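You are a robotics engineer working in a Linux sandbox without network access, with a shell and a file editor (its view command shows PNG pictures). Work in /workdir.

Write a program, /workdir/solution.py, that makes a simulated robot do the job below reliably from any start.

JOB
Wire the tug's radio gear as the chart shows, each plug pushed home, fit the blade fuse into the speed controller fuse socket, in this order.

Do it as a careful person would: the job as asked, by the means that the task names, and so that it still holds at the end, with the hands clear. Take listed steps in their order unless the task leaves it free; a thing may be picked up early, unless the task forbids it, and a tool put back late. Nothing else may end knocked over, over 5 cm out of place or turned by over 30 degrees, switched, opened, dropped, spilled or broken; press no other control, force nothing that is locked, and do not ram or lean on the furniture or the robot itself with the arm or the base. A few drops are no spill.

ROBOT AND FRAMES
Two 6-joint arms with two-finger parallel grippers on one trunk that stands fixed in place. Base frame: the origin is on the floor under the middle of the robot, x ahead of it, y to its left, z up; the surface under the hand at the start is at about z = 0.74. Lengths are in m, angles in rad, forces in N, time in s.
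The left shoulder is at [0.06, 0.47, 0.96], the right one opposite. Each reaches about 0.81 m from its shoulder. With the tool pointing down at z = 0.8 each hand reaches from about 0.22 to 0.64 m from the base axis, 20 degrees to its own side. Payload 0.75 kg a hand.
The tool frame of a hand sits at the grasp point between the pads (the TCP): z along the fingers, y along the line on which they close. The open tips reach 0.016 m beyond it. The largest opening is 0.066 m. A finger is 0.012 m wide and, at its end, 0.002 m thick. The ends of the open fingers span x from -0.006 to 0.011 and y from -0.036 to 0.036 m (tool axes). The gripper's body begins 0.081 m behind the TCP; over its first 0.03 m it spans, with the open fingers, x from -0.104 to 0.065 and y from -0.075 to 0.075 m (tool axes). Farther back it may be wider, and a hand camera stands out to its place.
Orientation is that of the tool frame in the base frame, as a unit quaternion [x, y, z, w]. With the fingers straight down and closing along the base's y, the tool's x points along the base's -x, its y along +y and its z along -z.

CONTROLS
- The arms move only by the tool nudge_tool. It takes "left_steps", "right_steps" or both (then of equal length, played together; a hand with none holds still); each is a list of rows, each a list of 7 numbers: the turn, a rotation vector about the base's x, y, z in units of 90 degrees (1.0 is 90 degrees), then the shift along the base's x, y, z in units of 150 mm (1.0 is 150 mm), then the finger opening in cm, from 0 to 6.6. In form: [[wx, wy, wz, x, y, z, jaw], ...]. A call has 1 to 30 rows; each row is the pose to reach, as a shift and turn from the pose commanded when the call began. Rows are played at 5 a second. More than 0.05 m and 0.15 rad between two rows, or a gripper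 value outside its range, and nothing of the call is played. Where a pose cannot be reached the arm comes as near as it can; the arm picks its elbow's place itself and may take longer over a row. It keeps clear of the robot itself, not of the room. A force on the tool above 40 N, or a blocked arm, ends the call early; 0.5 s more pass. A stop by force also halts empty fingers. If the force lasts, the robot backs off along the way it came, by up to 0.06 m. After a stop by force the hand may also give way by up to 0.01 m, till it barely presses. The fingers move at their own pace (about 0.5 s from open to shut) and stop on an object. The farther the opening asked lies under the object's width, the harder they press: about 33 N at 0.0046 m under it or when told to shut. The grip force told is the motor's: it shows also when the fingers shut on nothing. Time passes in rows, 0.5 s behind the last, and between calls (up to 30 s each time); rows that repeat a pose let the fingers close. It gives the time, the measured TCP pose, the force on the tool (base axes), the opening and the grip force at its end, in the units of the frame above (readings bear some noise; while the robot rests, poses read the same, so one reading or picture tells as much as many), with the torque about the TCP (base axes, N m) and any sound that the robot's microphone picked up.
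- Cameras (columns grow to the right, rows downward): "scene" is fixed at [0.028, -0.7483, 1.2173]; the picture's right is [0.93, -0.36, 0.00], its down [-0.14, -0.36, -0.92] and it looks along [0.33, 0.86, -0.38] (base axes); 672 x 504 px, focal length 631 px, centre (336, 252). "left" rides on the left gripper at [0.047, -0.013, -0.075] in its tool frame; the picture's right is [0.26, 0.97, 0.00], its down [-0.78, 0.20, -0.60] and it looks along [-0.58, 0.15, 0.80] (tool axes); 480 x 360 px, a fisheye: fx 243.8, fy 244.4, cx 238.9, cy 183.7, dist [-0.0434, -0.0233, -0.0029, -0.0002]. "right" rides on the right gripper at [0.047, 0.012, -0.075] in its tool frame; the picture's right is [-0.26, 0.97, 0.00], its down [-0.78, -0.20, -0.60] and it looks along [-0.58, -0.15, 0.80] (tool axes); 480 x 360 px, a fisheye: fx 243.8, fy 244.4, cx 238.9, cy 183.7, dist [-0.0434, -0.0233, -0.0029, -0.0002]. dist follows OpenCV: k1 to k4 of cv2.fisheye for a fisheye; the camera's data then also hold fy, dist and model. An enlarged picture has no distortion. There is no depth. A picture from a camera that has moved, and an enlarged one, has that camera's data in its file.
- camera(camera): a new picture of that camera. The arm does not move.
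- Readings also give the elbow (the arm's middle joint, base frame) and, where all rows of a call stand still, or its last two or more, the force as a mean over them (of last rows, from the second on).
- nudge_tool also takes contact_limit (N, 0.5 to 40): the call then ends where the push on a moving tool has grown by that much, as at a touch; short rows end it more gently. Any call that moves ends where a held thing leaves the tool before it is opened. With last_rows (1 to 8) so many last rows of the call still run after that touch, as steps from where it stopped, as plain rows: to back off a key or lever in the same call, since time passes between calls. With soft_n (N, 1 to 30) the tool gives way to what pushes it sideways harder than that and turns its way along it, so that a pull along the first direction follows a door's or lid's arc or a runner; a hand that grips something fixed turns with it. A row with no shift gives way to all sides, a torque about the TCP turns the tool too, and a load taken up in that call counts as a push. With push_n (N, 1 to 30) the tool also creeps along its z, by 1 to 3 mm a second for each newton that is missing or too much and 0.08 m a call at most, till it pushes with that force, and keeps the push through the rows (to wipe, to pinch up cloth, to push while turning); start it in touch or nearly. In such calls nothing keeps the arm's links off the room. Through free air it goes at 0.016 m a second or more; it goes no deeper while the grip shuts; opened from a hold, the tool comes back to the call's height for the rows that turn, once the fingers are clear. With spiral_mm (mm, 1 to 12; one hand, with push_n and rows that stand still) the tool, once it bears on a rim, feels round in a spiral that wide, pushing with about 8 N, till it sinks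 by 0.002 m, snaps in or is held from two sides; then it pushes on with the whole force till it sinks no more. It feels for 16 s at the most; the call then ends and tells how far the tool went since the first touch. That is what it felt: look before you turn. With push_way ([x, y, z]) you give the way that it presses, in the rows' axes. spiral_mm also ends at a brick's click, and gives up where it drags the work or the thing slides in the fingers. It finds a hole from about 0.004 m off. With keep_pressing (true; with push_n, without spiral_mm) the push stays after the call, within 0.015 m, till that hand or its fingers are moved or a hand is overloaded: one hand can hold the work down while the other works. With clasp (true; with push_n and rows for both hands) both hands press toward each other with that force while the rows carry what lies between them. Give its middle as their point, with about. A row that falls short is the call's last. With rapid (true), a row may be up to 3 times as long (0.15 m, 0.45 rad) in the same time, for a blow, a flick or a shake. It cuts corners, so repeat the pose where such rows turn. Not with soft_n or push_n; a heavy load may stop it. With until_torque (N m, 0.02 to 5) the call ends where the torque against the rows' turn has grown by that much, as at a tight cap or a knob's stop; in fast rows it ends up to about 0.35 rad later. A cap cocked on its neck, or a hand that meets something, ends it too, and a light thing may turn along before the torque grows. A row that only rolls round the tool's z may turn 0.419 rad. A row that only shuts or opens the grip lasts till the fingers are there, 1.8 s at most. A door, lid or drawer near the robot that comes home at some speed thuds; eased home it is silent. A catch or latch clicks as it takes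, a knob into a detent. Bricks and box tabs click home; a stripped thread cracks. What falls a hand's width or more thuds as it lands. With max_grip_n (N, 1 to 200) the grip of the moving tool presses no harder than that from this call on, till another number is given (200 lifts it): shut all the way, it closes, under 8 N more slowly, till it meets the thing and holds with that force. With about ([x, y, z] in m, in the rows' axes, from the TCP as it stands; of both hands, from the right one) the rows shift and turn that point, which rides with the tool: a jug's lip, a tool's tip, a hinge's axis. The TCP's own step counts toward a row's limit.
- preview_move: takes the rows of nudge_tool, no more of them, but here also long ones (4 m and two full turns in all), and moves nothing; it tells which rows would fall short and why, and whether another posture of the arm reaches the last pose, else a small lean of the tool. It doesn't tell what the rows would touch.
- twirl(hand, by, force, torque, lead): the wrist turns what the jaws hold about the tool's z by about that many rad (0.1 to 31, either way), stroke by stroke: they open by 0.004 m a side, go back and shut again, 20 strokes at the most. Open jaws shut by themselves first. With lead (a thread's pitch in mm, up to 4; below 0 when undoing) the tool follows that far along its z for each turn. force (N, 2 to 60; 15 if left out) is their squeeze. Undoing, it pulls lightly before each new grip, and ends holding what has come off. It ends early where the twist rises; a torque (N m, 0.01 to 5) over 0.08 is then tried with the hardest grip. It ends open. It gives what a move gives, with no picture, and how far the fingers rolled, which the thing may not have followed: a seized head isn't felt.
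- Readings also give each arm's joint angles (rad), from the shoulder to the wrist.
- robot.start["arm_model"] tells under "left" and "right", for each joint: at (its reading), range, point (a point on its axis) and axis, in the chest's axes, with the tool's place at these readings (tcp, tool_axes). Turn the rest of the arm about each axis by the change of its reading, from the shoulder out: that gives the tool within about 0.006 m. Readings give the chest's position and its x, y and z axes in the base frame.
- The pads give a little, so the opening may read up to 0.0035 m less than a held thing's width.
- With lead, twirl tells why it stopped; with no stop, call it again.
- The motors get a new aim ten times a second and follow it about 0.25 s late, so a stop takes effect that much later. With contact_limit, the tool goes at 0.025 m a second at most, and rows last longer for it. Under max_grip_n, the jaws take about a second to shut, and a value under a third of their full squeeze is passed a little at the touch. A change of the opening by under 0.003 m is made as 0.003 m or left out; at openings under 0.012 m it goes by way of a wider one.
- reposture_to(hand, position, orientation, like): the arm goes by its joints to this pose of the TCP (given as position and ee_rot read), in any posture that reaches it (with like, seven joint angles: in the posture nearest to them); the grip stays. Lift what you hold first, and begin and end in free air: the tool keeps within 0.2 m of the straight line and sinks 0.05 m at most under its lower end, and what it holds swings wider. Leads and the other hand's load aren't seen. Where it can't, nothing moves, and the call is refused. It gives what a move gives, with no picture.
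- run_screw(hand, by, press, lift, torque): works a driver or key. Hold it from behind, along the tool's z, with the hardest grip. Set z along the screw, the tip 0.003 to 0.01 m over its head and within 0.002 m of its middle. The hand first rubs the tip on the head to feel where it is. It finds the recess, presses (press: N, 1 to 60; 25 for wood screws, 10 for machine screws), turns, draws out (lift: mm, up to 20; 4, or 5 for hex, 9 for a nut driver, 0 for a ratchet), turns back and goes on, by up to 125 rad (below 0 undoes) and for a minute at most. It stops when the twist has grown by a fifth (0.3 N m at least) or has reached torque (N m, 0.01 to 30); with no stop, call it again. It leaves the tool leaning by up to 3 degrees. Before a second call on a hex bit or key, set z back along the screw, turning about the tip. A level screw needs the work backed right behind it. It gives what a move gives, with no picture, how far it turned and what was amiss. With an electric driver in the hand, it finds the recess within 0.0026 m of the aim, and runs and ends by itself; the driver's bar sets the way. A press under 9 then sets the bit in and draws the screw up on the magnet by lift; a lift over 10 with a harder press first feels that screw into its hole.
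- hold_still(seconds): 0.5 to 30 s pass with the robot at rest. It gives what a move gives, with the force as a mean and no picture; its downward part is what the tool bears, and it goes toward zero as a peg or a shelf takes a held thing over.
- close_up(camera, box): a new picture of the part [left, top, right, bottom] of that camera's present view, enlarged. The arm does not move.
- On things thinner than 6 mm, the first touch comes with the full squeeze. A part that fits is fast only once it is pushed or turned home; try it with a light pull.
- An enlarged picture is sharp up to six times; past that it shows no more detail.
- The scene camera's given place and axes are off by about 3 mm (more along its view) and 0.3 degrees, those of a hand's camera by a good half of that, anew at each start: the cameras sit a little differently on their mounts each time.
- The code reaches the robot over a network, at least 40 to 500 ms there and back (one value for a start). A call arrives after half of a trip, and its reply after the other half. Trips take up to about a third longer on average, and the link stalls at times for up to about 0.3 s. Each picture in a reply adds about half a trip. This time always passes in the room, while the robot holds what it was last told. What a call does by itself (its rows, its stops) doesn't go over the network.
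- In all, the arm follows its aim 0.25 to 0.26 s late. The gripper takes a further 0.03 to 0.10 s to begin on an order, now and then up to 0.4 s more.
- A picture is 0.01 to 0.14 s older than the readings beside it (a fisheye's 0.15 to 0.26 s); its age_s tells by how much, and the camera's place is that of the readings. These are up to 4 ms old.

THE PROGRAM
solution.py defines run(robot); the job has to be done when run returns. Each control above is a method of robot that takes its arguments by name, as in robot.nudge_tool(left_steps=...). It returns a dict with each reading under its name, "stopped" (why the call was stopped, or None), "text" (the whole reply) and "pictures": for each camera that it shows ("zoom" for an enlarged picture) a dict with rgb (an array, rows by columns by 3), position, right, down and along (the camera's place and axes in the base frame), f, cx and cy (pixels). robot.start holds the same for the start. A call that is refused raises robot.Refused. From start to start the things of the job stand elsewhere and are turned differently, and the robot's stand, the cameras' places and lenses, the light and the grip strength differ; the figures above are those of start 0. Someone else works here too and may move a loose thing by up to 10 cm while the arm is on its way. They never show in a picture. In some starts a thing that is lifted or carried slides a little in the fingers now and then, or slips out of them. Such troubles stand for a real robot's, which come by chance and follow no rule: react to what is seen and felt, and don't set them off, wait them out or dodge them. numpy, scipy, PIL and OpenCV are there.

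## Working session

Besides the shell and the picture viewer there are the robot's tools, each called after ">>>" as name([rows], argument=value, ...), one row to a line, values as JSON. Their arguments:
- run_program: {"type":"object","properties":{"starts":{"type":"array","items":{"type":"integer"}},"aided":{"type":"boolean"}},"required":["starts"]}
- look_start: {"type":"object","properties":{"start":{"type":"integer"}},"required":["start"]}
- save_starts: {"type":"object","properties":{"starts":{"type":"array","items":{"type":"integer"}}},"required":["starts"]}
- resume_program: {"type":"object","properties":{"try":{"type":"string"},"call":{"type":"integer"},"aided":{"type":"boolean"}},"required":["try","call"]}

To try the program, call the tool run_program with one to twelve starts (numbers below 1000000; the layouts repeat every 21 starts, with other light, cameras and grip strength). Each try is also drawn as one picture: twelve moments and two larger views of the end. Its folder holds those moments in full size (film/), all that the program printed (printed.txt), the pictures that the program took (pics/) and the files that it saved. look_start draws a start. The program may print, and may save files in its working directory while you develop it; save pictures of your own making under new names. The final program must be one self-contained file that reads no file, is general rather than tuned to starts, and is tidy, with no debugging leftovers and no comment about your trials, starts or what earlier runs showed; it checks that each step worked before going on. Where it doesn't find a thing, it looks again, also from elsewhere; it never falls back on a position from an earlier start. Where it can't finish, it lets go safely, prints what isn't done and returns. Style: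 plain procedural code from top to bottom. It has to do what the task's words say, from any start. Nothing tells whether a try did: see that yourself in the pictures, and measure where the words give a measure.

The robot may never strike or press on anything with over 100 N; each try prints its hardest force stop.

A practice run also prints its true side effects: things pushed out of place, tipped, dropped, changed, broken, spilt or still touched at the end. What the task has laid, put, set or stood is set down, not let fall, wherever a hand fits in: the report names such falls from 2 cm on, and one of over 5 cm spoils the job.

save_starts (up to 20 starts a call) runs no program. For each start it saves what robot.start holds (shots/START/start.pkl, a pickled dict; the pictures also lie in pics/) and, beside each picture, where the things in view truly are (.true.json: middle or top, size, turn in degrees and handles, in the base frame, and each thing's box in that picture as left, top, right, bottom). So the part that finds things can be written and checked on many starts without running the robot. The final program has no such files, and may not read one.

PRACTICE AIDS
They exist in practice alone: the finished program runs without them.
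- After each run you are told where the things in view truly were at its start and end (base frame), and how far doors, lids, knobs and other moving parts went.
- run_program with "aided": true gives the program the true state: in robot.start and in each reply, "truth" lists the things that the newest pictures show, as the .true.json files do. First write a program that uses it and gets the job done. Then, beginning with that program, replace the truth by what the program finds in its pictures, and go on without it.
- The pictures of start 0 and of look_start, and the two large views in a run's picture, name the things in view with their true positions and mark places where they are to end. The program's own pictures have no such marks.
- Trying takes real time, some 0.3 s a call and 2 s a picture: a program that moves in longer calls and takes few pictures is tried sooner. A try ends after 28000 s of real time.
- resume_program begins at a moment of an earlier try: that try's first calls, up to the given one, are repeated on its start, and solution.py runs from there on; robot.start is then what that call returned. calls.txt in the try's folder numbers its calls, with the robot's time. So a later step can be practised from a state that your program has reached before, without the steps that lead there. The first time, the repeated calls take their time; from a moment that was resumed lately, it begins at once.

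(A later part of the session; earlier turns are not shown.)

```bash
cd /workdir && cat src/c_arm.py src/d_sight.py
```

```text
# ---------------------------------------------------------------- the arms
# Each joint rests within a dead band of its aim. Rows lead the joints by half
# of that band, and a move ends with the aim back in the band's middle.

TOOL_ON_WRIST = np.array([[0, 0, 1], [0, 1, 0], [-1, 0, 0]], float)
DEAD_BAND = np.array([3.0, 19.5, 10.5, 2.5, 5.5, 3.5]) * 0.001
STIFFNESS = np.array([150, 150, 150, 200, 200, 100])
JOINTS = [0, 1, 3, 4, 5, 6]
OPEN = 0.066


def make_arm(robot, hand):
    start = robot.start
    model = start["arm_model"][hand]
    shoulder, elbow, wrist = np.array(model["point"])[[1, 3, 5]]
    arm = {"robot": robot, "hand": hand, "side": -1 if hand == "left" else 1,
           "shoulder": shoulder + start["chest position"], "limits": np.array(model["range"])[JOINTS],
           "lengths": np.linalg.norm([elbow - shoulder, wrist - elbow, model["tcp"] - wrist], axis=1),
           "bend": np.arctan2(np.hypot(*(elbow - shoulder)[:2]), (elbow - shoulder)[2]) - model["at"][1],
           "lead": np.zeros(6), "band": DEAD_BAND, "jaw": OPEN, "width": OPEN, "frame": np.eye(4), "twist": np.eye(4),
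           "lens": start["pictures"][hand], "gains": np.ones(3, np.float32), "calibrated": False}
    take_readings(arm, start)
    arm["mount"] = inverse(arm["tool"]) @ camera_pose(arm["lens"])
    return arm


def true_tool(arm):
    """The tool's pose in the board frame, for the pose that the motors read."""
    return arm["frame"] @ arm["tool"] @ arm["twist"]


def read_tool(arm, tool):
    return inverse(arm["frame"]) @ tool @ inverse(arm["twist"])


def take_readings(arm, reply):
    hand = arm["hand"]
    arm["tool"] = pose(Rotation.from_quat(reply[hand + "_ee_rot"]).as_matrix(), reply[hand + "_position"])
    arm["opening"] = reply[hand + "_opening"]
    read = np.array(reply[hand + "_joint angles"])[JOINTS]
    solved = joints_for(arm, arm["tool"], margin=-0.1)
    arm["joints"] = solved if solved is not None and abs(solved - read).max() < 0.01 else read


def tool_for(arm, joints):
    side, (upper, fore, hand) = arm["side"], arm["lengths"]
    base = turn(Z * side * joints[0])
    forearm = base @ turn(Y * (joints[1] + joints[2] - np.pi / 2))
    tool = forearm @ turn(X * side * joints[3]) @ turn(Y * joints[4]) @ turn(X * side * joints[5]) @ TOOL_ON_WRIST
    return pose(tool, arm["shoulder"] + base @ turn(Y * (joints[1] + arm["bend"])) @ Z * upper
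                + forearm[:, 0] * fore + tool[:, 2] * hand)


def joints_for(arm, tool, margin=0.06):
    """The elbow-up joint angles for a tool pose, or None if it is out of reach."""
    side, (upper, fore, hand) = arm["side"], arm["lengths"]
    wrist = tool[:3, 3] - hand * tool[:3, 2] - arm["shoulder"]
    span = np.linalg.norm(wrist)
    if not 0.1 < span < upper + fore - 1e-4:
        return None
    bearing = np.arctan2(wrist[1], wrist[0])
    slope = np.arccos(wrist[2] / span) - np.arccos((span ** 2 + upper ** 2 - fore ** 2) / (2 * span * upper))
    fold = np.arccos((span ** 2 - upper ** 2 - fore ** 2) / (2 * upper * fore))
    rest = (turn(Z * bearing) @ turn(Y * (slope + fold - np.pi / 2))).T @ tool[:3, :3] @ TOOL_ON_WRIST.T
    joints = np.array([side * bearing, slope - arm["bend"], fold + arm["bend"],
                       side * np.arctan2(rest[1, 0], -rest[2, 0]), np.arccos(np.clip(rest[0, 0], -1, 1)),
                       side * np.arctan2(rest[0, 1], rest[0, 2])])
    if (joints < arm["limits"][:, 0] + margin).any() or (joints > arm["limits"][:, 1] - margin).any():
        return None
    return joints


def line_to(arm, goal, step, first):
    """Joint angles along a straight line of the TCP to the goal, or None if a part is out of reach."""
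    last = joints_for(arm, goal, margin=0.01)
    if last is None:
        return None
    here = tool_for(arm, first)
    count = int(np.ceil(max(np.linalg.norm(goal[:3, 3] - here[:3, 3]) / step, abs(last - first).max() / (4.5 * step), 1)))
    swing = turn_vector(goal @ inverse(here))
    small = np.linalg.norm(swing) < 0.5 and abs(last - first).max() < 1.5
    path = []
    for share in np.arange(1, count + 1) / count:
        blend = first + share * (last - first)
        rotation = turn(share * swing) @ here[:3, :3] if small else tool_for(arm, blend)[:3, :3]
        joints = joints_for(arm, pose(rotation, here[:3, 3] + share * (goal[:3, 3] - here[:3, 3])), margin=0)
        path.append(joints if joints is not None and abs(joints - blend).max() < 1 else blend)
    return path


def play(arm, aims):
    """Send joint aims as rows of poses, in as many calls as they need."""
    origin = tool_for(arm, arm["joints"] + arm["lead"])
    poses, last = [], origin
    for aim in aims:
        goal = tool_for(arm, aim)
        change = np.r_[turn_vector(goal @ inverse(last)), goal[:3, 3] - last[:3, 3]]
        count = int(max(np.linalg.norm(change[:3]) / 0.145, np.linalg.norm(change[3:]) / 0.048)) + 1
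        poses += [varied(last, change * (k + 1) / count) for k in range(count)]
        last = goal
    for part in np.array_split(np.array(poses), (len(poses) + 19) // 20):
        rows = [[*(turn_vector(p @ inverse(origin)) / (np.pi / 2)), *((p[:3, 3] - origin[:3, 3]) / 0.15),
                 100 * arm["jaw"]] for p in part]
        reply = arm["robot"].nudge_tool(**{arm["hand"] + "_steps": np.array(rows).tolist()})
        origin = part[-1]
        if reply["stopped"]:
            break
    take_readings(arm, reply)
    arm["lead"] = np.zeros(6) if reply["stopped"] else aims[-1] - arm["joints"]
    return reply


def follow(arm, path, touching=False):
    """Move along a path of joint angles and come to rest at its end.

    In free air, the miss of a long move is taken for a change of the sag, that of a short one for the dead band's.
    """
    aims, way, last = [], np.zeros(6), arm["joints"]
    short = abs(path[-1] - last).max() < 0.09
    for joints in path:
        way = np.where(abs(joints - last) > 0.0006, np.sign(joints - last), way)
        aims += [step + way * arm["band"] for step in ([joints] if aims else [last, joints])]
        last = joints
    reply = play(arm, aims + [aims[-1]] * 3 + [last])
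    note("     land", short, np.round(-arm["lead"] * 1000, 1), np.round((arm["tool"] - tool_for(arm, last))[:3, 3] * 1000, 1), np.round(arm["band"] * 1000, 1), way.astype(int), arm["hand"], touching)
    if short and not touching:
        arm["band"] = np.clip(arm["band"] + 0.2 * way * arm["lead"], 0.5 * DEAD_BAND, 1.5 * DEAD_BAND)
        arm["lead"] = arm["lead"] * (1 - 0.2 * abs(way))
    elif not touching:
        arm["lead"] = np.zeros(6)
    return not reply["stopped"]


def move_through(arm, goals, step=0.03, touching=False):
    """Move the tool in straight lines through poses of the board frame, leaving out any that it cannot reach.

    False if it cannot reach the last one, or was stopped.
    """
    path = [arm["joints"]]
    for goal in goals:
        line = line_to(arm, read_tool(arm, goal), step, path[-1])
        note("UNREACHABLE" if line is None else "", goal[:3, 3])
        path += line or []
    return line is not None and follow(arm, path[1:], touching)


def settle_at(arm, goal, within=0.7 * MM, step=0.015):
    for _ in range(5):
        if np.linalg.norm(goal[:3, 3] - true_tool(arm)[:3, 3]) < within:
            break
        if not move_through(arm, [goal], step):
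            return False
    return True


def set_jaw(arm, opening):
    arm["jaw"] = opening
    play(arm, [arm["joints"] + arm["lead"]] * 3)


def hand_axes(heading, pitch=0.0, roll=0.0):
    """Tool axes with the hand camera looking along a heading, the fingers pitched toward it."""
    return turn(Z * heading) @ turn(X * roll) @ turn(-Y * pitch) @ np.diag([-1.0, 1.0, -1.0])


# ---------------------------------------------------------------- looking

TABLE = 0.74
TABLE_GRID = np.stack(np.meshgrid(np.arange(-0.36, 0.12, MM), np.arange(-0.46, 0.46, MM), [0], indexing="ij"), -1)[:, :, 0]


def photograph(arm, target, size):
    """An enlarged picture from a hand's camera, reaching about size around a point of the board frame."""
    aim = place(inverse(true_tool(arm) @ arm["mount"]), target)
    half = np.clip(arm["lens"]["f"] * np.arctan(size / np.linalg.norm(aim)), 28, 170)
    height, width = arm["lens"]["rgb"].shape[:2]
    middle = np.clip(pixels(arm["lens"], aim), half, [width - half, height - half])
    box = [int(edge) for edge in (*(middle - half), *(middle + half))]
    view = dict(arm["robot"].close_up(camera=arm["hand"], box=box)["pictures"]["zoom"])
    view["mount"], view["opening"] = arm["mount"], arm["opening"]
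    view["pose"] = true_tool(arm) @ arm["mount"]
    view["image"] = cv2.GaussianBlur(view["rgb"] * arm["gains"], (0, 0), 0.8)
    view["open"] = np.ones(view["rgb"].shape[:2], np.float32)
    return view


def calibrate_hand(arm):
    """Balance the camera's colours on the grey table, and find where the fingertips are before it."""
    view = photograph(arm, place(true_tool(arm), FINGERTIP), 0.055)
    colours = view["rgb"].reshape(-1, 3).astype(np.float32)
    top, bottom = colours.max(1), colours.min(1)
    grey = colours[(top > 90) & (top < 250) & (bottom > 0.7 * top)]
    balance = np.median(grey / grey.mean(1, keepdims=True), 0)
    arm["gains"] = 1 / balance
    tool = view["pose"] @ inverse(view["mount"])
    fingers, seen = fit_outline(view, lambda eye: finger_outline(view["opening"]), tool,
                                [1e-4] * 3 + [0.004] * 3, {k: (0.006, 9) for k in (3, 4, 5)})
    if seen > 0.6:
        arm["mount"] = shifted(arm["mount"], -place(inverse(tool), fingers[:3, 3]))
    return seen > 0.6


def sight_board(view, prior, doubt):
    """The camera's pose in the board frame as the marks on the gear tell it, and the number of marks that fit."""
    rough = search_board(view, prior, doubt)
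    return (prior, 0) if rough is None else refine_board(view, prior, doubt, rough)


def calibrate_arm(arm, view, camera):
    """Make the arm's readings agree with the camera pose found for its picture."""
    believed, tool = view["pose"] @ inverse(view["mount"]), camera @ inverse(view["mount"])
    arm["twist"] = arm["twist"] @ pose(believed[:3, :3].T @ tool[:3, :3])
    arm["frame"] = shifted(arm["frame"], tool[:3, 3] - believed[:3, 3])
    view["pose"] = camera


def find_gear(arm):
    """Find the red speed controller, and from it the board frame. Until then the arm works in the base frame."""
    grid = np.stack(np.meshgrid(np.arange(0.3, 0.75, 0.004), np.arange(-0.5, 0.5, 0.004), [TABLE + 0.055]), -1)[:, :, 0]
    view = photograph(arm, place(true_tool(arm), [-0.07, 0, 0.3]), 0.25)
    spots = pixels(view, place(inverse(view["pose"]), grid))
    red = (sample(feature(view, "red"), spots) > 0.5) & in_picture(view, spots)
    for blob in sorted(patches(opened(closed(red, 3), 7)), key=np.sum, reverse=True):
        origin = grid[blob].mean(0) - [0.012, 0.0675, 0.055]
        priors = [shifted(view["pose"], y * Y - origin) for y in (0, -0.03, 0.03)]
        camera, marks = max((sight_board(view, prior, (3 * DEG, 0.02)) for prior in priors), key=lambda fit: fit[1])
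        note("gear", arm["hand"], marks)
        if marks >= 11:
            calibrate_arm(arm, view, camera)
            return True
    return False


def disc(size):
    return cv2.getStructuringElement(cv2.MORPH_ELLIPSE, (size, size))


def grown(mask, size):
    return cv2.dilate(mask.astype(np.uint8), disc(size))


def opened(mask, size):
    return cv2.morphologyEx(mask.astype(np.uint8), cv2.MORPH_OPEN, disc(size))


def closed(mask, size):
    return cv2.morphologyEx(mask.astype(np.uint8), cv2.MORPH_CLOSE, disc(size))


def patches(mask):
    count, labels = cv2.connectedComponents(mask)
    return [labels == k for k in range(1, count)]


def obstacles(seated):
    return np.array([*BLOCKS, *(seated_block(kind, socket) for socket, kind in seated.items() if kind in LEADS)])


def mask_view(view, blocks=()):
    """Note where a picture is not covered by the fingers or by some blocks."""
    fingers = place(inverse(view["mount"]), finger_corners(view["opening"], [-0.001, 0.07]))
    boxes = [place(inverse(view["pose"]), box_corners(block + [[-0.002], [0.002]])) for block in blocks]
    hidden = np.zeros(view["rgb"].shape[:2], np.uint8)
    for corners in [*fingers, *boxes]:
        if corners[:, 2].max() > 0.02:
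            spots = pixels(view, np.maximum(corners, [-1, -1, 0.01]))
            cv2.fillConvexPoly(hidden, cv2.convexHull(spots.astype(np.int32)), 1)
    view["open"] = 1 - grown(hidden, 7).astype(np.float32)
    return view


def look_up(view, image, points):
    """What an image of a view shows at points of the board frame, and 0 where they are hidden."""
    spots = pixels(view, place(inverse(view["pose"]), points))
    flat = spots.reshape(-1, spots.shape[-2], 2)
    return sample(image * view["open"], flat).reshape(spots.shape[:-1]) * in_picture(view, spots)


def blackness(view):
    if "black" not in view:
        top = view["image"].max(2)
        table = np.percentile(top[view["open"] > 0.5], 60)
        view["black"] = ramp(top / np.float32(table), 0.5, 0.36).astype(np.float32)
    return view["black"]


def blobs(view, colour, height, width):
    """The points of the patches of a colour that are at least a width across, on a level above the table."""
    maps = {name: look_up(view, feature(view, name), TABLE_GRID + height * Z) > 0.5 for name in {colour, *LEADS}}
    own = maps.pop(colour)
    own = own | closed(own, 11) & grown(np.any(list(maps.values()), 0), 3)
    return [TABLE_GRID[patch] + height * Z for patch in patches(opened(closed(own, 3), int(width / MM) | 1))]


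def lying(points):
    """A level frame in the middle of the points, with x along their length."""
    along = np.linalg.eigh(np.cov(points[:, :2].T))[1][:, 1]
    return pose(turn(Z * np.arctan2(along[1], along[0])), points.mean(0))


def find_plugs(view, colour):
    """The plugs of a colour that lie on the table: (pose, share of the outline seen)."""
    def cable_side(plug):
        """From 0 to 2: how much of a black sleeve and of a cable shows behind a plug."""
        sleeve = place(plug, np.outer(np.linspace(-0.017, -0.022, 6), X))
        cable = place(plug, [[[x, y, 0] for y in np.linspace(-0.005, 0.005, 11)] for x in np.linspace(-0.026, -0.033, 8)])
        return look_up(view, blackness(view), sleeve).mean() + look_up(view, feature(view, colour), cable).max(1).mean()

    found = []
    for points in blobs(view, colour, LEADS[colour]["radius"], 0.008):
        if 150 < len(points) < 1000:
            plug = max((lying(points) @ pose(turn(Z * way)) for way in (0, np.pi)), key=cable_side)
            plug, seen = fit_outline(view, lambda eye: plug_outline(colour, eye), plug,
                                     [1e-4, 0.06, 0.3, 0.01, 0.01, 0.003], {2: (0.3, 7), 3: (0.004, 5), 4: (0.002, 3)})
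            if cable_side(plug) > 0.5 and seen > 0.85 - 0.2 * cable_side(plug):
                found.append((plug, seen))
    return found


def blade_contrast(view, fuse):
    """How much the places of the fuse's blades stand out, in shades of grey, from what is around them."""
    across = np.array([-0.0135, -0.0105, -0.0055, -0.0025, 0.0025, 0.0055, 0.0105, 0.0135])
    sides = [[[x, y, 0] for x in FUSE[0] + np.linspace(0.004, 0.011, 8)] for y in across]
    ends = [[[FUSE[0] + BLADES + dx, side * y, 0] for y in np.linspace(0.005, 0.011, 8)]
            for side in (-1, 1) for dx in (-0.0015, 0.0015)]
    points = place(fuse, sides + ends)
    grey = np.log(look_up(view, view["image"].mean(2), points) + 10)
    plain = np.prod([1 - look_up(view, feature(view, name), points) for name in HUES], 0) * (grey > 3)
    return (np.minimum(abs(grey[::2] - grey[1::2]), 0.2) * plain[::2] * plain[1::2]).mean()


def find_fuses(view):
    found = []
    for points in blobs(view, "orange", FUSE[2], 0.01):
        if 350 < len(points) < 1100:
            middle, _, angle = cv2.minAreaRect((points[:, :2] / MM).astype(np.float32))
            fits = [fit_outline(view, fuse_outline, pose(turn(Z * (angle * DEG + way)), [*np.multiply(middle, MM), FUSE[2]]),
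                                [0.06, 0.06, 0.3, 0.01, 0.01, 0.003], {2: (0.2, 5)}) for way in (0, np.pi / 2)]
            fuse, seen = max(fits, key=lambda fit: fit[1])
            if seen > 0.5:
                found.append((max((fuse, fuse @ pose(turn(Z * np.pi))), key=lambda way: blade_contrast(view, way)), seen))
    return found


def find_parts(view, kind):
    return find_fuses(view) if kind == "orange" else find_plugs(view, kind)


def colour_maps(view, kinds):
    return {kind: (look_up(view, feature(view, kind), TABLE_GRID + 0.003 * Z) > 0.5).astype(np.uint8) for kind in kinds}


def find_stretches(view, colour):
    """Level frames on those stretches of a lead's cable that are straight and away from its plugs."""
    own = colour_maps(view, [colour])[colour]
    points = TABLE_GRID[own > grown(opened(own, 9), 31)] + CABLE * Z
    runs = [points[np.linalg.norm(points - spot, axis=1) < 0.012] for spot in points[::20]]
    return [lying(run) for run in runs if len(run) > 40 and abs(place(inverse(lying(run)), run)[:, 1]).max() < 0.005]


def crossed(part):
    """Whether the cable of another lead shows across a part."""
    view, half = part["view"], half_sizes(part["kind"])
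    back = place(part["pose"], np.outer(np.arange(-half[0] - 0.006, half[0], 0.5 * MM), X))
    others = [colour for colour in LEADS if colour != part["kind"]] if part["kind"] in LEADS else ["blue", "green"]
    return max(look_up(view, feature(view, colour), back).sum() for colour in others) > 3


def meeting_places(view, kinds):
    """Where things of different colours touch or cross."""
    near = sum(grown(opened(own, 2), 11) for own in colour_maps(view, kinds).values())
    return [TABLE_GRID[patch].mean(0) for patch in patches(grown(near > 1, 15))]


def covered_leads(view, kinds):
    """The leads that are cut in two, in a close view, by something lying across them."""
    black = look_up(view, blackness(view), TABLE_GRID + 0.003 * Z) > 0.5
    maps, sleeves = colour_maps(view, kinds), {}
    to_plug = {kind: cv2.distanceTransform(1 - opened(own, 9), cv2.DIST_L2, 3) for kind, own in maps.items()}
    for kind, own in maps.items():
        sleeve = opened(black, 3) & (to_plug[kind] <= np.minimum(np.min(list(to_plug.values()), 0), 13))
        sleeves[kind] = sleeve | grown(sleeve, 5) & grown(own, 5)
    covered = set()
    for colour in set(kinds) & set(LEADS):
        others = sum(maps[kind] | sleeves[kind] for kind in kinds if kind != colour)
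        pieces = cv2.connectedComponents(opened(maps[colour], 2) | sleeves[colour] & (others == 0))[1]
        if len(set(pieces[grown(others, 7) > 0]) & set(pieces[maps[colour] > 0]) - {0}) > 1:
            covered.add(colour)
    return covered


def free_room(views):
    """For each point of the table's grid, how far it is from anything that is not seen to be bare table."""
    bare = np.zeros(TABLE_GRID.shape[:2], bool)
    for view in views:
        shade = np.log(view["image"].mean(2) + 10)
        edges = np.hypot(*np.gradient(shade)) > 0.035
        busy = edges | (blackness(view) > 0.5) | (np.max([feature(view, kind) for kind in HUES], 0) > 0.5)
        bare |= look_up(view, 1 - busy.astype(np.float32), TABLE_GRID) > 0.5
    return cv2.distanceTransform(closed(bare, 2), cv2.DIST_L2, 3) * MM


def take_stock(views, kinds):
    """The loose parts in the views, each with the view that shows it best."""
    parts = []
    found = [{"kind": kind, "pose": part, "seen": seen, "view": view}
             for view in views for kind in kinds for part, seen in find_parts(view, kind)]
    for part in sorted(found, key=lambda part: np.linalg.norm((part["pose"] - part["view"]["pose"])[:3, 3]) - 0.3 * part["seen"]):
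        twins = [other for other in parts if other["kind"] == part["kind"]]
        if all(np.linalg.norm((part["pose"] - other["pose"])[:2, 3]) > 0.02 for other in twins):
            parts.append(part)
    return parts
```

```bash
cd /workdir && cat src/e_plan.py
```

```text
# ---------------------------------------------------------------- planning
# A grip is the pose of the tool in the frame of the part that it holds. Pitches
# of the tool are in degrees, each with the cost of choosing it.

GRIPPER_BODY = np.array([[x, y, -0.081] for x in np.linspace(-0.104, 0.065, 20) for y in np.linspace(-0.075, 0.075, 18)])
# Balls round the hand (middle in the tool frame, radius), and the upper front edge (x, z) of the robot's stand.
HAND_BALLS = np.array([[0, 26, -15, 43], [0, -26, -15, 43], [0, 27, -84, 66], [0, -27, -84, 66], [-76, 0, -141, 60]]) * MM
STAND_EDGE = np.array([0.159, 0.82])
PLUG_PITCHES = {4: 0.5, 12: 0.0, 20: 0.1, 28: 0.6}
FUSE_PITCHES = {37: 0.2, 42: 0.0}
RELAY_PITCHES = {-22: 0.8, -10: 0.3, 2: 0.0, 14: 0.0, 26: 0.4}
HOVER = 0.055


def make_grip(kind, pitch, inset):
    """The grip with the fingertips level with the part's underside, an inset ahead of its rear end."""
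    half, axes = half_sizes(kind), hand_axes(0, pitch * DEG)
    return pose(axes, [inset - half[0], 0, 0.0096 * max(-np.sin(pitch * DEG), 0) - half[2]] - axes @ FINGERTIP)


def hovering(tool, height):
    """A pose on the way down to a grip."""
    return shifted(tool, height * unit(Z - tool[:3, 2]))


def clearance(tool, opening, blocks):
    """How far the fingers and the gripper's body stay from the gear, and the body from the table."""
    fingers = finger_corners(opening, np.arange(0, 0.075, 0.008)).reshape(-1, 2, 2, 3)
    fingers = np.linspace(fingers[:, 0], fingers[:, 1], 4).reshape(-1, 3)
    points = place(tool, np.r_[fingers, GRIPPER_BODY])[:, None]
    return min(np.maximum(blocks[:, 0] - points, points - blocks[:, 1]).max(2).min(), points[len(fingers):, 0, 2].min() - 0.015)


def strain(arm, tool, easy=0.555):
    """A cost for reaching a pose. It grows as the wrist gets farther than easy from the shoulder, and near the stand."""
    tool = read_tool(arm, tool)
    span = np.linalg.norm(tool[:3, 3] - arm["lengths"][2] * tool[:3, 2] - arm["shoulder"])
    beyond = np.maximum(place(tool, HAND_BALLS[:, :3])[:, [0, 2]] - STAND_EDGE, 0)
    room = (np.linalg.norm(beyond, axis=1) - HAND_BALLS[:, 3]).min()
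    joints = joints_for(arm, tool, 0.1) if span < 0.592 and room > 0.003 else None
    if joints is None or joints[4] < 0.2:
        return np.inf
    return 0.3 * (max(span - easy, 0) / 0.02) ** 2 + 2 * max(0.5 - joints[4], 0) + (max(0.024 - room, 0) / 0.012) ** 2


def clutter(part, inset, opening):
    """How much lies where the open fingers come down beside a part."""
    view, half = part["view"], half_sizes(part["kind"])
    if "coloured" not in view:
        view["coloured"] = np.max([feature(view, kind) for kind in HUES], 0)
    along, across = inset - half[0] + np.linspace(-0.003, 0.012, 11), np.arange(half[1] + 0.001, opening / 2 + 0.01, MM)
    points = np.stack(np.meshgrid(along, np.r_[-across, across], [0.003 - half[2]]), -1)[:, :, 0]
    eye = place(inverse(part["pose"]), view["pose"][:3, 3])
    over = meet_plane(eye, points - eye, 0.7 * half[2] * Z, Z)
    shows = (abs(over[..., 1]) > half[1] + 0.001) & (over[..., 1] * points[..., 1] > 0)
    under_tips = abs(points[..., 1]) < opening / 2 + 0.0045
    points = place(part["pose"], points)
    loose = look_up(view, view["coloured"], points) * np.where(under_tips, 1, 0.15)
    solid = look_up(view, blackness(view), points) * np.where(under_tips, 2, 1)
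    return ((loose + solid) * shows).sum() / 30


def ways_to_take(arm, part, pitches, blocks):
    """The ways an arm can take a part. The hand leans about the part's axis only where it must."""
    kind, width = part["kind"], 2 * half_sizes(part["kind"])[1]
    insets = (0.002, 0.006, 0.011) if kind in LEADS else (0.002,) if kind == "fuse sideways" else (0.005, 0.002, 0.008)
    steepest = (30 if kind in LEADS else 12) * DEG
    crowding = {(inset, width + gap): 30 * abs(inset - insets[0]) + 1.2e-5 / gap ** 2
                + (0 if "socket" in part else clutter(part, inset, width + gap))
                for inset in insets for gap in ((0.012, 0.018) if kind == "cable" else (0.005, 0.008, 0.012))}
    ways = []
    for lean in steepest * np.array([0, 1, -1, 2, -2, 3, -3]) / 3:
        for (pitch, dislike), inset in itertools.product(pitches.items(), insets):
            grip = shifted(make_grip(kind, pitch, inset), (width / 2 + 0.004) * np.sin(abs(lean)) * Z)
            taking = pose(turn(X * lean)) @ grip
            tool = part["pose"] @ taking
            cost = dislike + 4 * abs(lean) + max(strain(arm, tool), strain(arm, hovering(tool, HOVER)))
            fitting = [(crowded, opening) for (at, opening), crowded in crowding.items()
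                       if at == inset and cost < np.inf and clearance(tool, opening, blocks) > 0.002]
            if fitting:
                ways.append({"cost": cost + min(fitting)[0], "arm": arm, "part": part, "grip": grip, "taking": taking,
                             "width": width, "opening": min(fitting)[1], "pitch": pitch})
        if lean <= 0 and any(way["cost"] < 1 + 4 * abs(lean) for way in ways):
            break
    return ways


def home_pose(socket, roll=0.0):
    """Where a part sits when it is pushed home."""
    if socket == "fuse":
        return pose(turn(Z * np.pi) @ turn(Y * np.pi / 2), FUSE_SOCKET + FUSE[0] * Z)
    return pose(turn(X * roll), [-HALF_BODY, SOCKETS[socket], SOCKET_Z])


def best_roll(arm, kind, socket, grip, blocks):
    """The cost of pushing a part home with a grip, and the roll about its axis that makes it least."""
    choices = [(np.inf, 0.0)]
    for roll in [0] if kind == "orange" else arm["side"] * DEG * np.array([0, 8, 16, 23, 30]):
        tool = home_pose(socket, roll) @ grip
        cost = strain(arm, tool, 0.53) + 0.6 * (roll / (30 * DEG)) ** 2
        if cost < min(choices)[0] and clearance(tool, 2 * half_sizes(kind)[1] + 0.005, blocks) > 0.001:
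            choices.append((cost, roll))
    return min(choices)


def open_sockets(kind, seated):
    return [socket for socket in CHART[kind] if socket not in seated]


def arches_over(spot, kind, seated, margin=0.03):
    """The other leads that arch over a spot, or will once they are wired, each with its count of loose plugs."""
    found = {}
    for colour in set(LEADS) - {kind}:
        first, second = (SOCKETS[socket] for socket in CHART[colour])
        depth = 0.44 * np.sqrt(LEADS[colour]["length"] ** 2 - (first - second) ** 2) - 0.03
        ahead, aside = min(spot[0] + 0.07, 0), spot[1] - (first + second) / 2
        if np.hypot(ahead / (depth + margin), aside / (abs(first - second) / 2 + margin)) < 1:
            found[colour] = len(open_sockets(colour, seated))
    return found


def dragged(plug, socket):
    """About where a plug comes to lie when the other end of its lead goes into a socket."""
    anchor = np.array([-0.07, SOCKETS[socket], 0])
    way = plug["pose"][:3, 3] - anchor
    return anchor + way * min(1, 0.85 * LEADS[plug["kind"]]["length"] / np.linalg.norm(way))


def direct_moves(arm, part, seated):
    """The ways to take a part straight to one of its sockets."""
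    kind, blocks = part["kind"], obstacles(seated)
    sockets = [part["socket"]] if "socket" in part else open_sockets(kind, seated)
    moves = []
    for way in ways_to_take(arm, part, FUSE_PITCHES if kind == "orange" else PLUG_PITCHES, blocks):
        for socket in sockets:
            crossing = len(sockets) == 2 and (part["pose"][1, 0] > 0) != (socket == sockets[0])
            cost = way["cost"] + best_roll(arm, kind, socket, way["grip"], blocks)[0] + 0.8 * crossing
            if cost < np.inf:
                moves.append({**way, "cost": cost, "socket": socket})
    return moves


def landings(arms, part, seated, room):
    """Poses on the table from which a part is easier to fit, with their costs.

    Until the wiring is done the fuse belongs beside the board, where no lead sweeps it along.
    """
    kind, blocks, tugging = part.get("lead", part["kind"]), obstacles(seated), "lead" in part
    grip = make_grip(kind, *((37, 0.007) if kind == "orange" else (12, 0.002)))
    pushing = [min(best_roll(arm, kind, socket, grip, blocks)[0] for socket in open_sockets(kind, seated)) for arm in arms]
    anchors = [place(home_pose(socket), -0.024 * X) for socket in CHART[kind] if socket in seated]
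    parking = kind == "orange" and len(seated) < 8
    found = []
    for spot, free in zip(TABLE_GRID[::25, ::25].reshape(-1, 3), room[::25, ::25].ravel()):
        distance = np.linalg.norm(spot - part["pose"][:3, 3])
        if parking:
            fit = 0 < spot[0] < 0.05 and 0.33 < abs(spot[1]) < 0.37
        else:
            fit = (-0.25 < spot[0] < -0.08 and abs(spot[1]) < 0.3 and distance > 0.07 * tugging
                   and min(arches_over(spot, kind, seated, 0.07 if tugging else 0.04).values(), default=2) == 2)
        slack = all(np.linalg.norm(spot - end) < 0.75 * LEADS[kind]["length"] - 0.05 * tugging for end in anchors)
        for heading in np.arange(8) * np.pi / 4 if fit and slack and free > 0.015 else []:
            landing = pose(turn(Z * heading), spot + half_sizes(part["kind"])[2] * Z)
            onward = [push + strain(arm, landing @ grip) for arm, push in zip(arms, pushing) if push < np.inf]
            cost = min([*onward, 4 if parking or tugging else np.inf])
            if cost < np.inf and (not parking or clearance(landing @ grip, 0.041, blocks) > 0.008):
                swing = np.arccos(np.clip(landing[:2, 0] @ part["pose"][:2, 0], -1, 1))
                found.append((cost + 150 * max(0.04 - free, 0) + 3 * distance + 0.2 * swing, landing))
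    return sorted(found, key=lambda choice: choice[0])


def best_landing(arm, choices, grip, blocks):
    """The cost and the pose of the best of the landings that an arm reaches with a grip."""
    best = np.inf, None
    for cost, landing in choices:
        if cost >= best[0]:
            break
        tool = landing @ grip
        cost += strain(arm, tool) + strain(arm, shifted(tool, 0.09 * Z))
        if cost < best[0] and clearance(tool, 0.041, blocks) > 0.008:
            best = cost, landing
    return best


def relay_moves(arm, part, seated, choices):
    """The ways to move a part to one of some landings. The fuse can also be taken by its top and a blade's tip."""
    blocks, moves = obstacles(seated), {}
    ways = ways_to_take(arm, part, RELAY_PITCHES, blocks)
    for side in (-1, 1) if part["kind"] == "orange" else []:
        frame = pose(turn(Z * side * np.pi / 2), BLADES / 2 * X)
        sideways = {**part, "kind": "fuse sideways", "pose": part["pose"] @ frame}
        ways += [{**way, "part": part, "cost": way["cost"] + 3, "grip": frame @ way["grip"], "taking": frame @ way["taking"]}
                 for way in ways_to_take(arm, sideways, RELAY_PITCHES, blocks)]
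    for way in sorted(ways, key=lambda way: way["cost"]):
        if (way["pitch"], way["width"]) not in moves:
            cost, landing = best_landing(arm, choices, way["grip"], blocks)
            moves[way["pitch"], way["width"]] = {**way, "cost": way["cost"] + cost, "landing": landing, "choices": choices}
    return [move for move in moves.values() if move["cost"] < np.inf]


def tug_moves(arms, views, colour, plug, seated, room):
    """The ways to draw a plug out into the open by its cable. The plug is None if it was not found."""
    def dislike(stretch):
        spot = stretch["pose"][:3, 3]
        off = CHANCE.random() if plug is None else 30 * abs(np.linalg.norm(spot - plug["pose"][:3, 3]) - 0.06)
        barred = spot[0] > -0.03 or abs(spot[1]) > 0.38 or 0 in arches_over(spot, colour, seated, 0.02).values()
        return np.inf if barred else off + 40 * max(-0.25 - spot[0], 0) + clutter(stretch, 0.006, 0.02)

    stretches = [{"kind": "cable", "lead": colour, "pose": frame @ pose(turn(Z * way)), "view": view}
                 for view in views for frame in find_stretches(view, colour) for way in (0, np.pi)]
    moves = []
    for cost, stretch in sorted(((dislike(stretch), stretch) for stretch in stretches), key=lambda pair: pair[0])[:4]:
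        choices = landings(arms, stretch, seated, room) if cost < np.inf else []
        moves += [{**move, "cost": move["cost"] + cost} for arm in arms for move in relay_moves(arm, stretch, seated, choices)]
    return moves


def plug_moves(arms, views, plug, parts, seated, room, setbacks):
    """The ways to get on with a loose plug. No lead is closed over another's plug, if that can be helped."""
    kind, spot = plug["kind"], plug["pose"][:3, 3]
    arches, closing = arches_over(spot, kind, seated).values(), len(open_sockets(kind, seated)) == 1
    twins = [other for other in parts if other["kind"] == kind and other is not plug and not closing]
    trapping = closing and any(kind in arches_over(other["pose"][:3, 3], other["kind"], seated) for other in parts)
    snagged = 0 in arches or crossed(plug)
    moves = [move for arm in arms for move in direct_moves(arm, plug, seated)]
    awkward = min((move["cost"] for move in moves), default=np.inf) > 4
    for move in moves:
        drawn_under = any(0 in arches_over(dragged(twin, move["socket"]), kind, seated).values() for twin in twins)
        move["cost"] += 10 * trapping + 2.5 * drawn_under
    if awkward or trapping and 1 in arches:
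        choices = landings(arms, plug, seated, room)
        moves += [{**move, "cost": move["cost"] + 2} for arm in arms for move in relay_moves(arm, plug, seated, choices)]
    moves = [{**move, "cost": move["cost"] + 7 * snagged} for move in moves]
    if snagged or not moves or setbacks >= 2:
        moves += [{**move, "cost": move["cost"] + 2 * snagged} for move in tug_moves(arms, views, kind, plug, seated, room)]
    uppermost = closing and list(seated.values())[-1] == kind
    urgency = 6 * closing + 3 * uppermost + 3 * any(arches) + 6 * spot[0]
    return [{**move, "cost": move["cost"] - urgency} for move in moves]


def fuse_moves(arms, fuse, seated, room, setbacks):
    """The ways to get on with the fuse: first out of the way of the wiring, and into its socket when that is done."""
    x, y = fuse["pose"][:2, 3]
    wiring = len(seated) < 8
    if wiring and (x > -0.02 and abs(y) > 0.29 or abs(y) > 0.36 or setbacks > 2):
        return []
    moves = [] if wiring else [move for arm in arms for move in direct_moves(arm, fuse, seated)]
    if min((move["cost"] for move in moves), default=np.inf) > 4:
        choices = landings(arms, fuse, seated, room)
        moves += [{**move, "cost": move["cost"] + 2} for arm in arms for move in relay_moves(arm, fuse, seated, choices)]
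    return [{**move, "cost": move["cost"] - 12 + 8 * crossed(fuse)} for move in moves]
```

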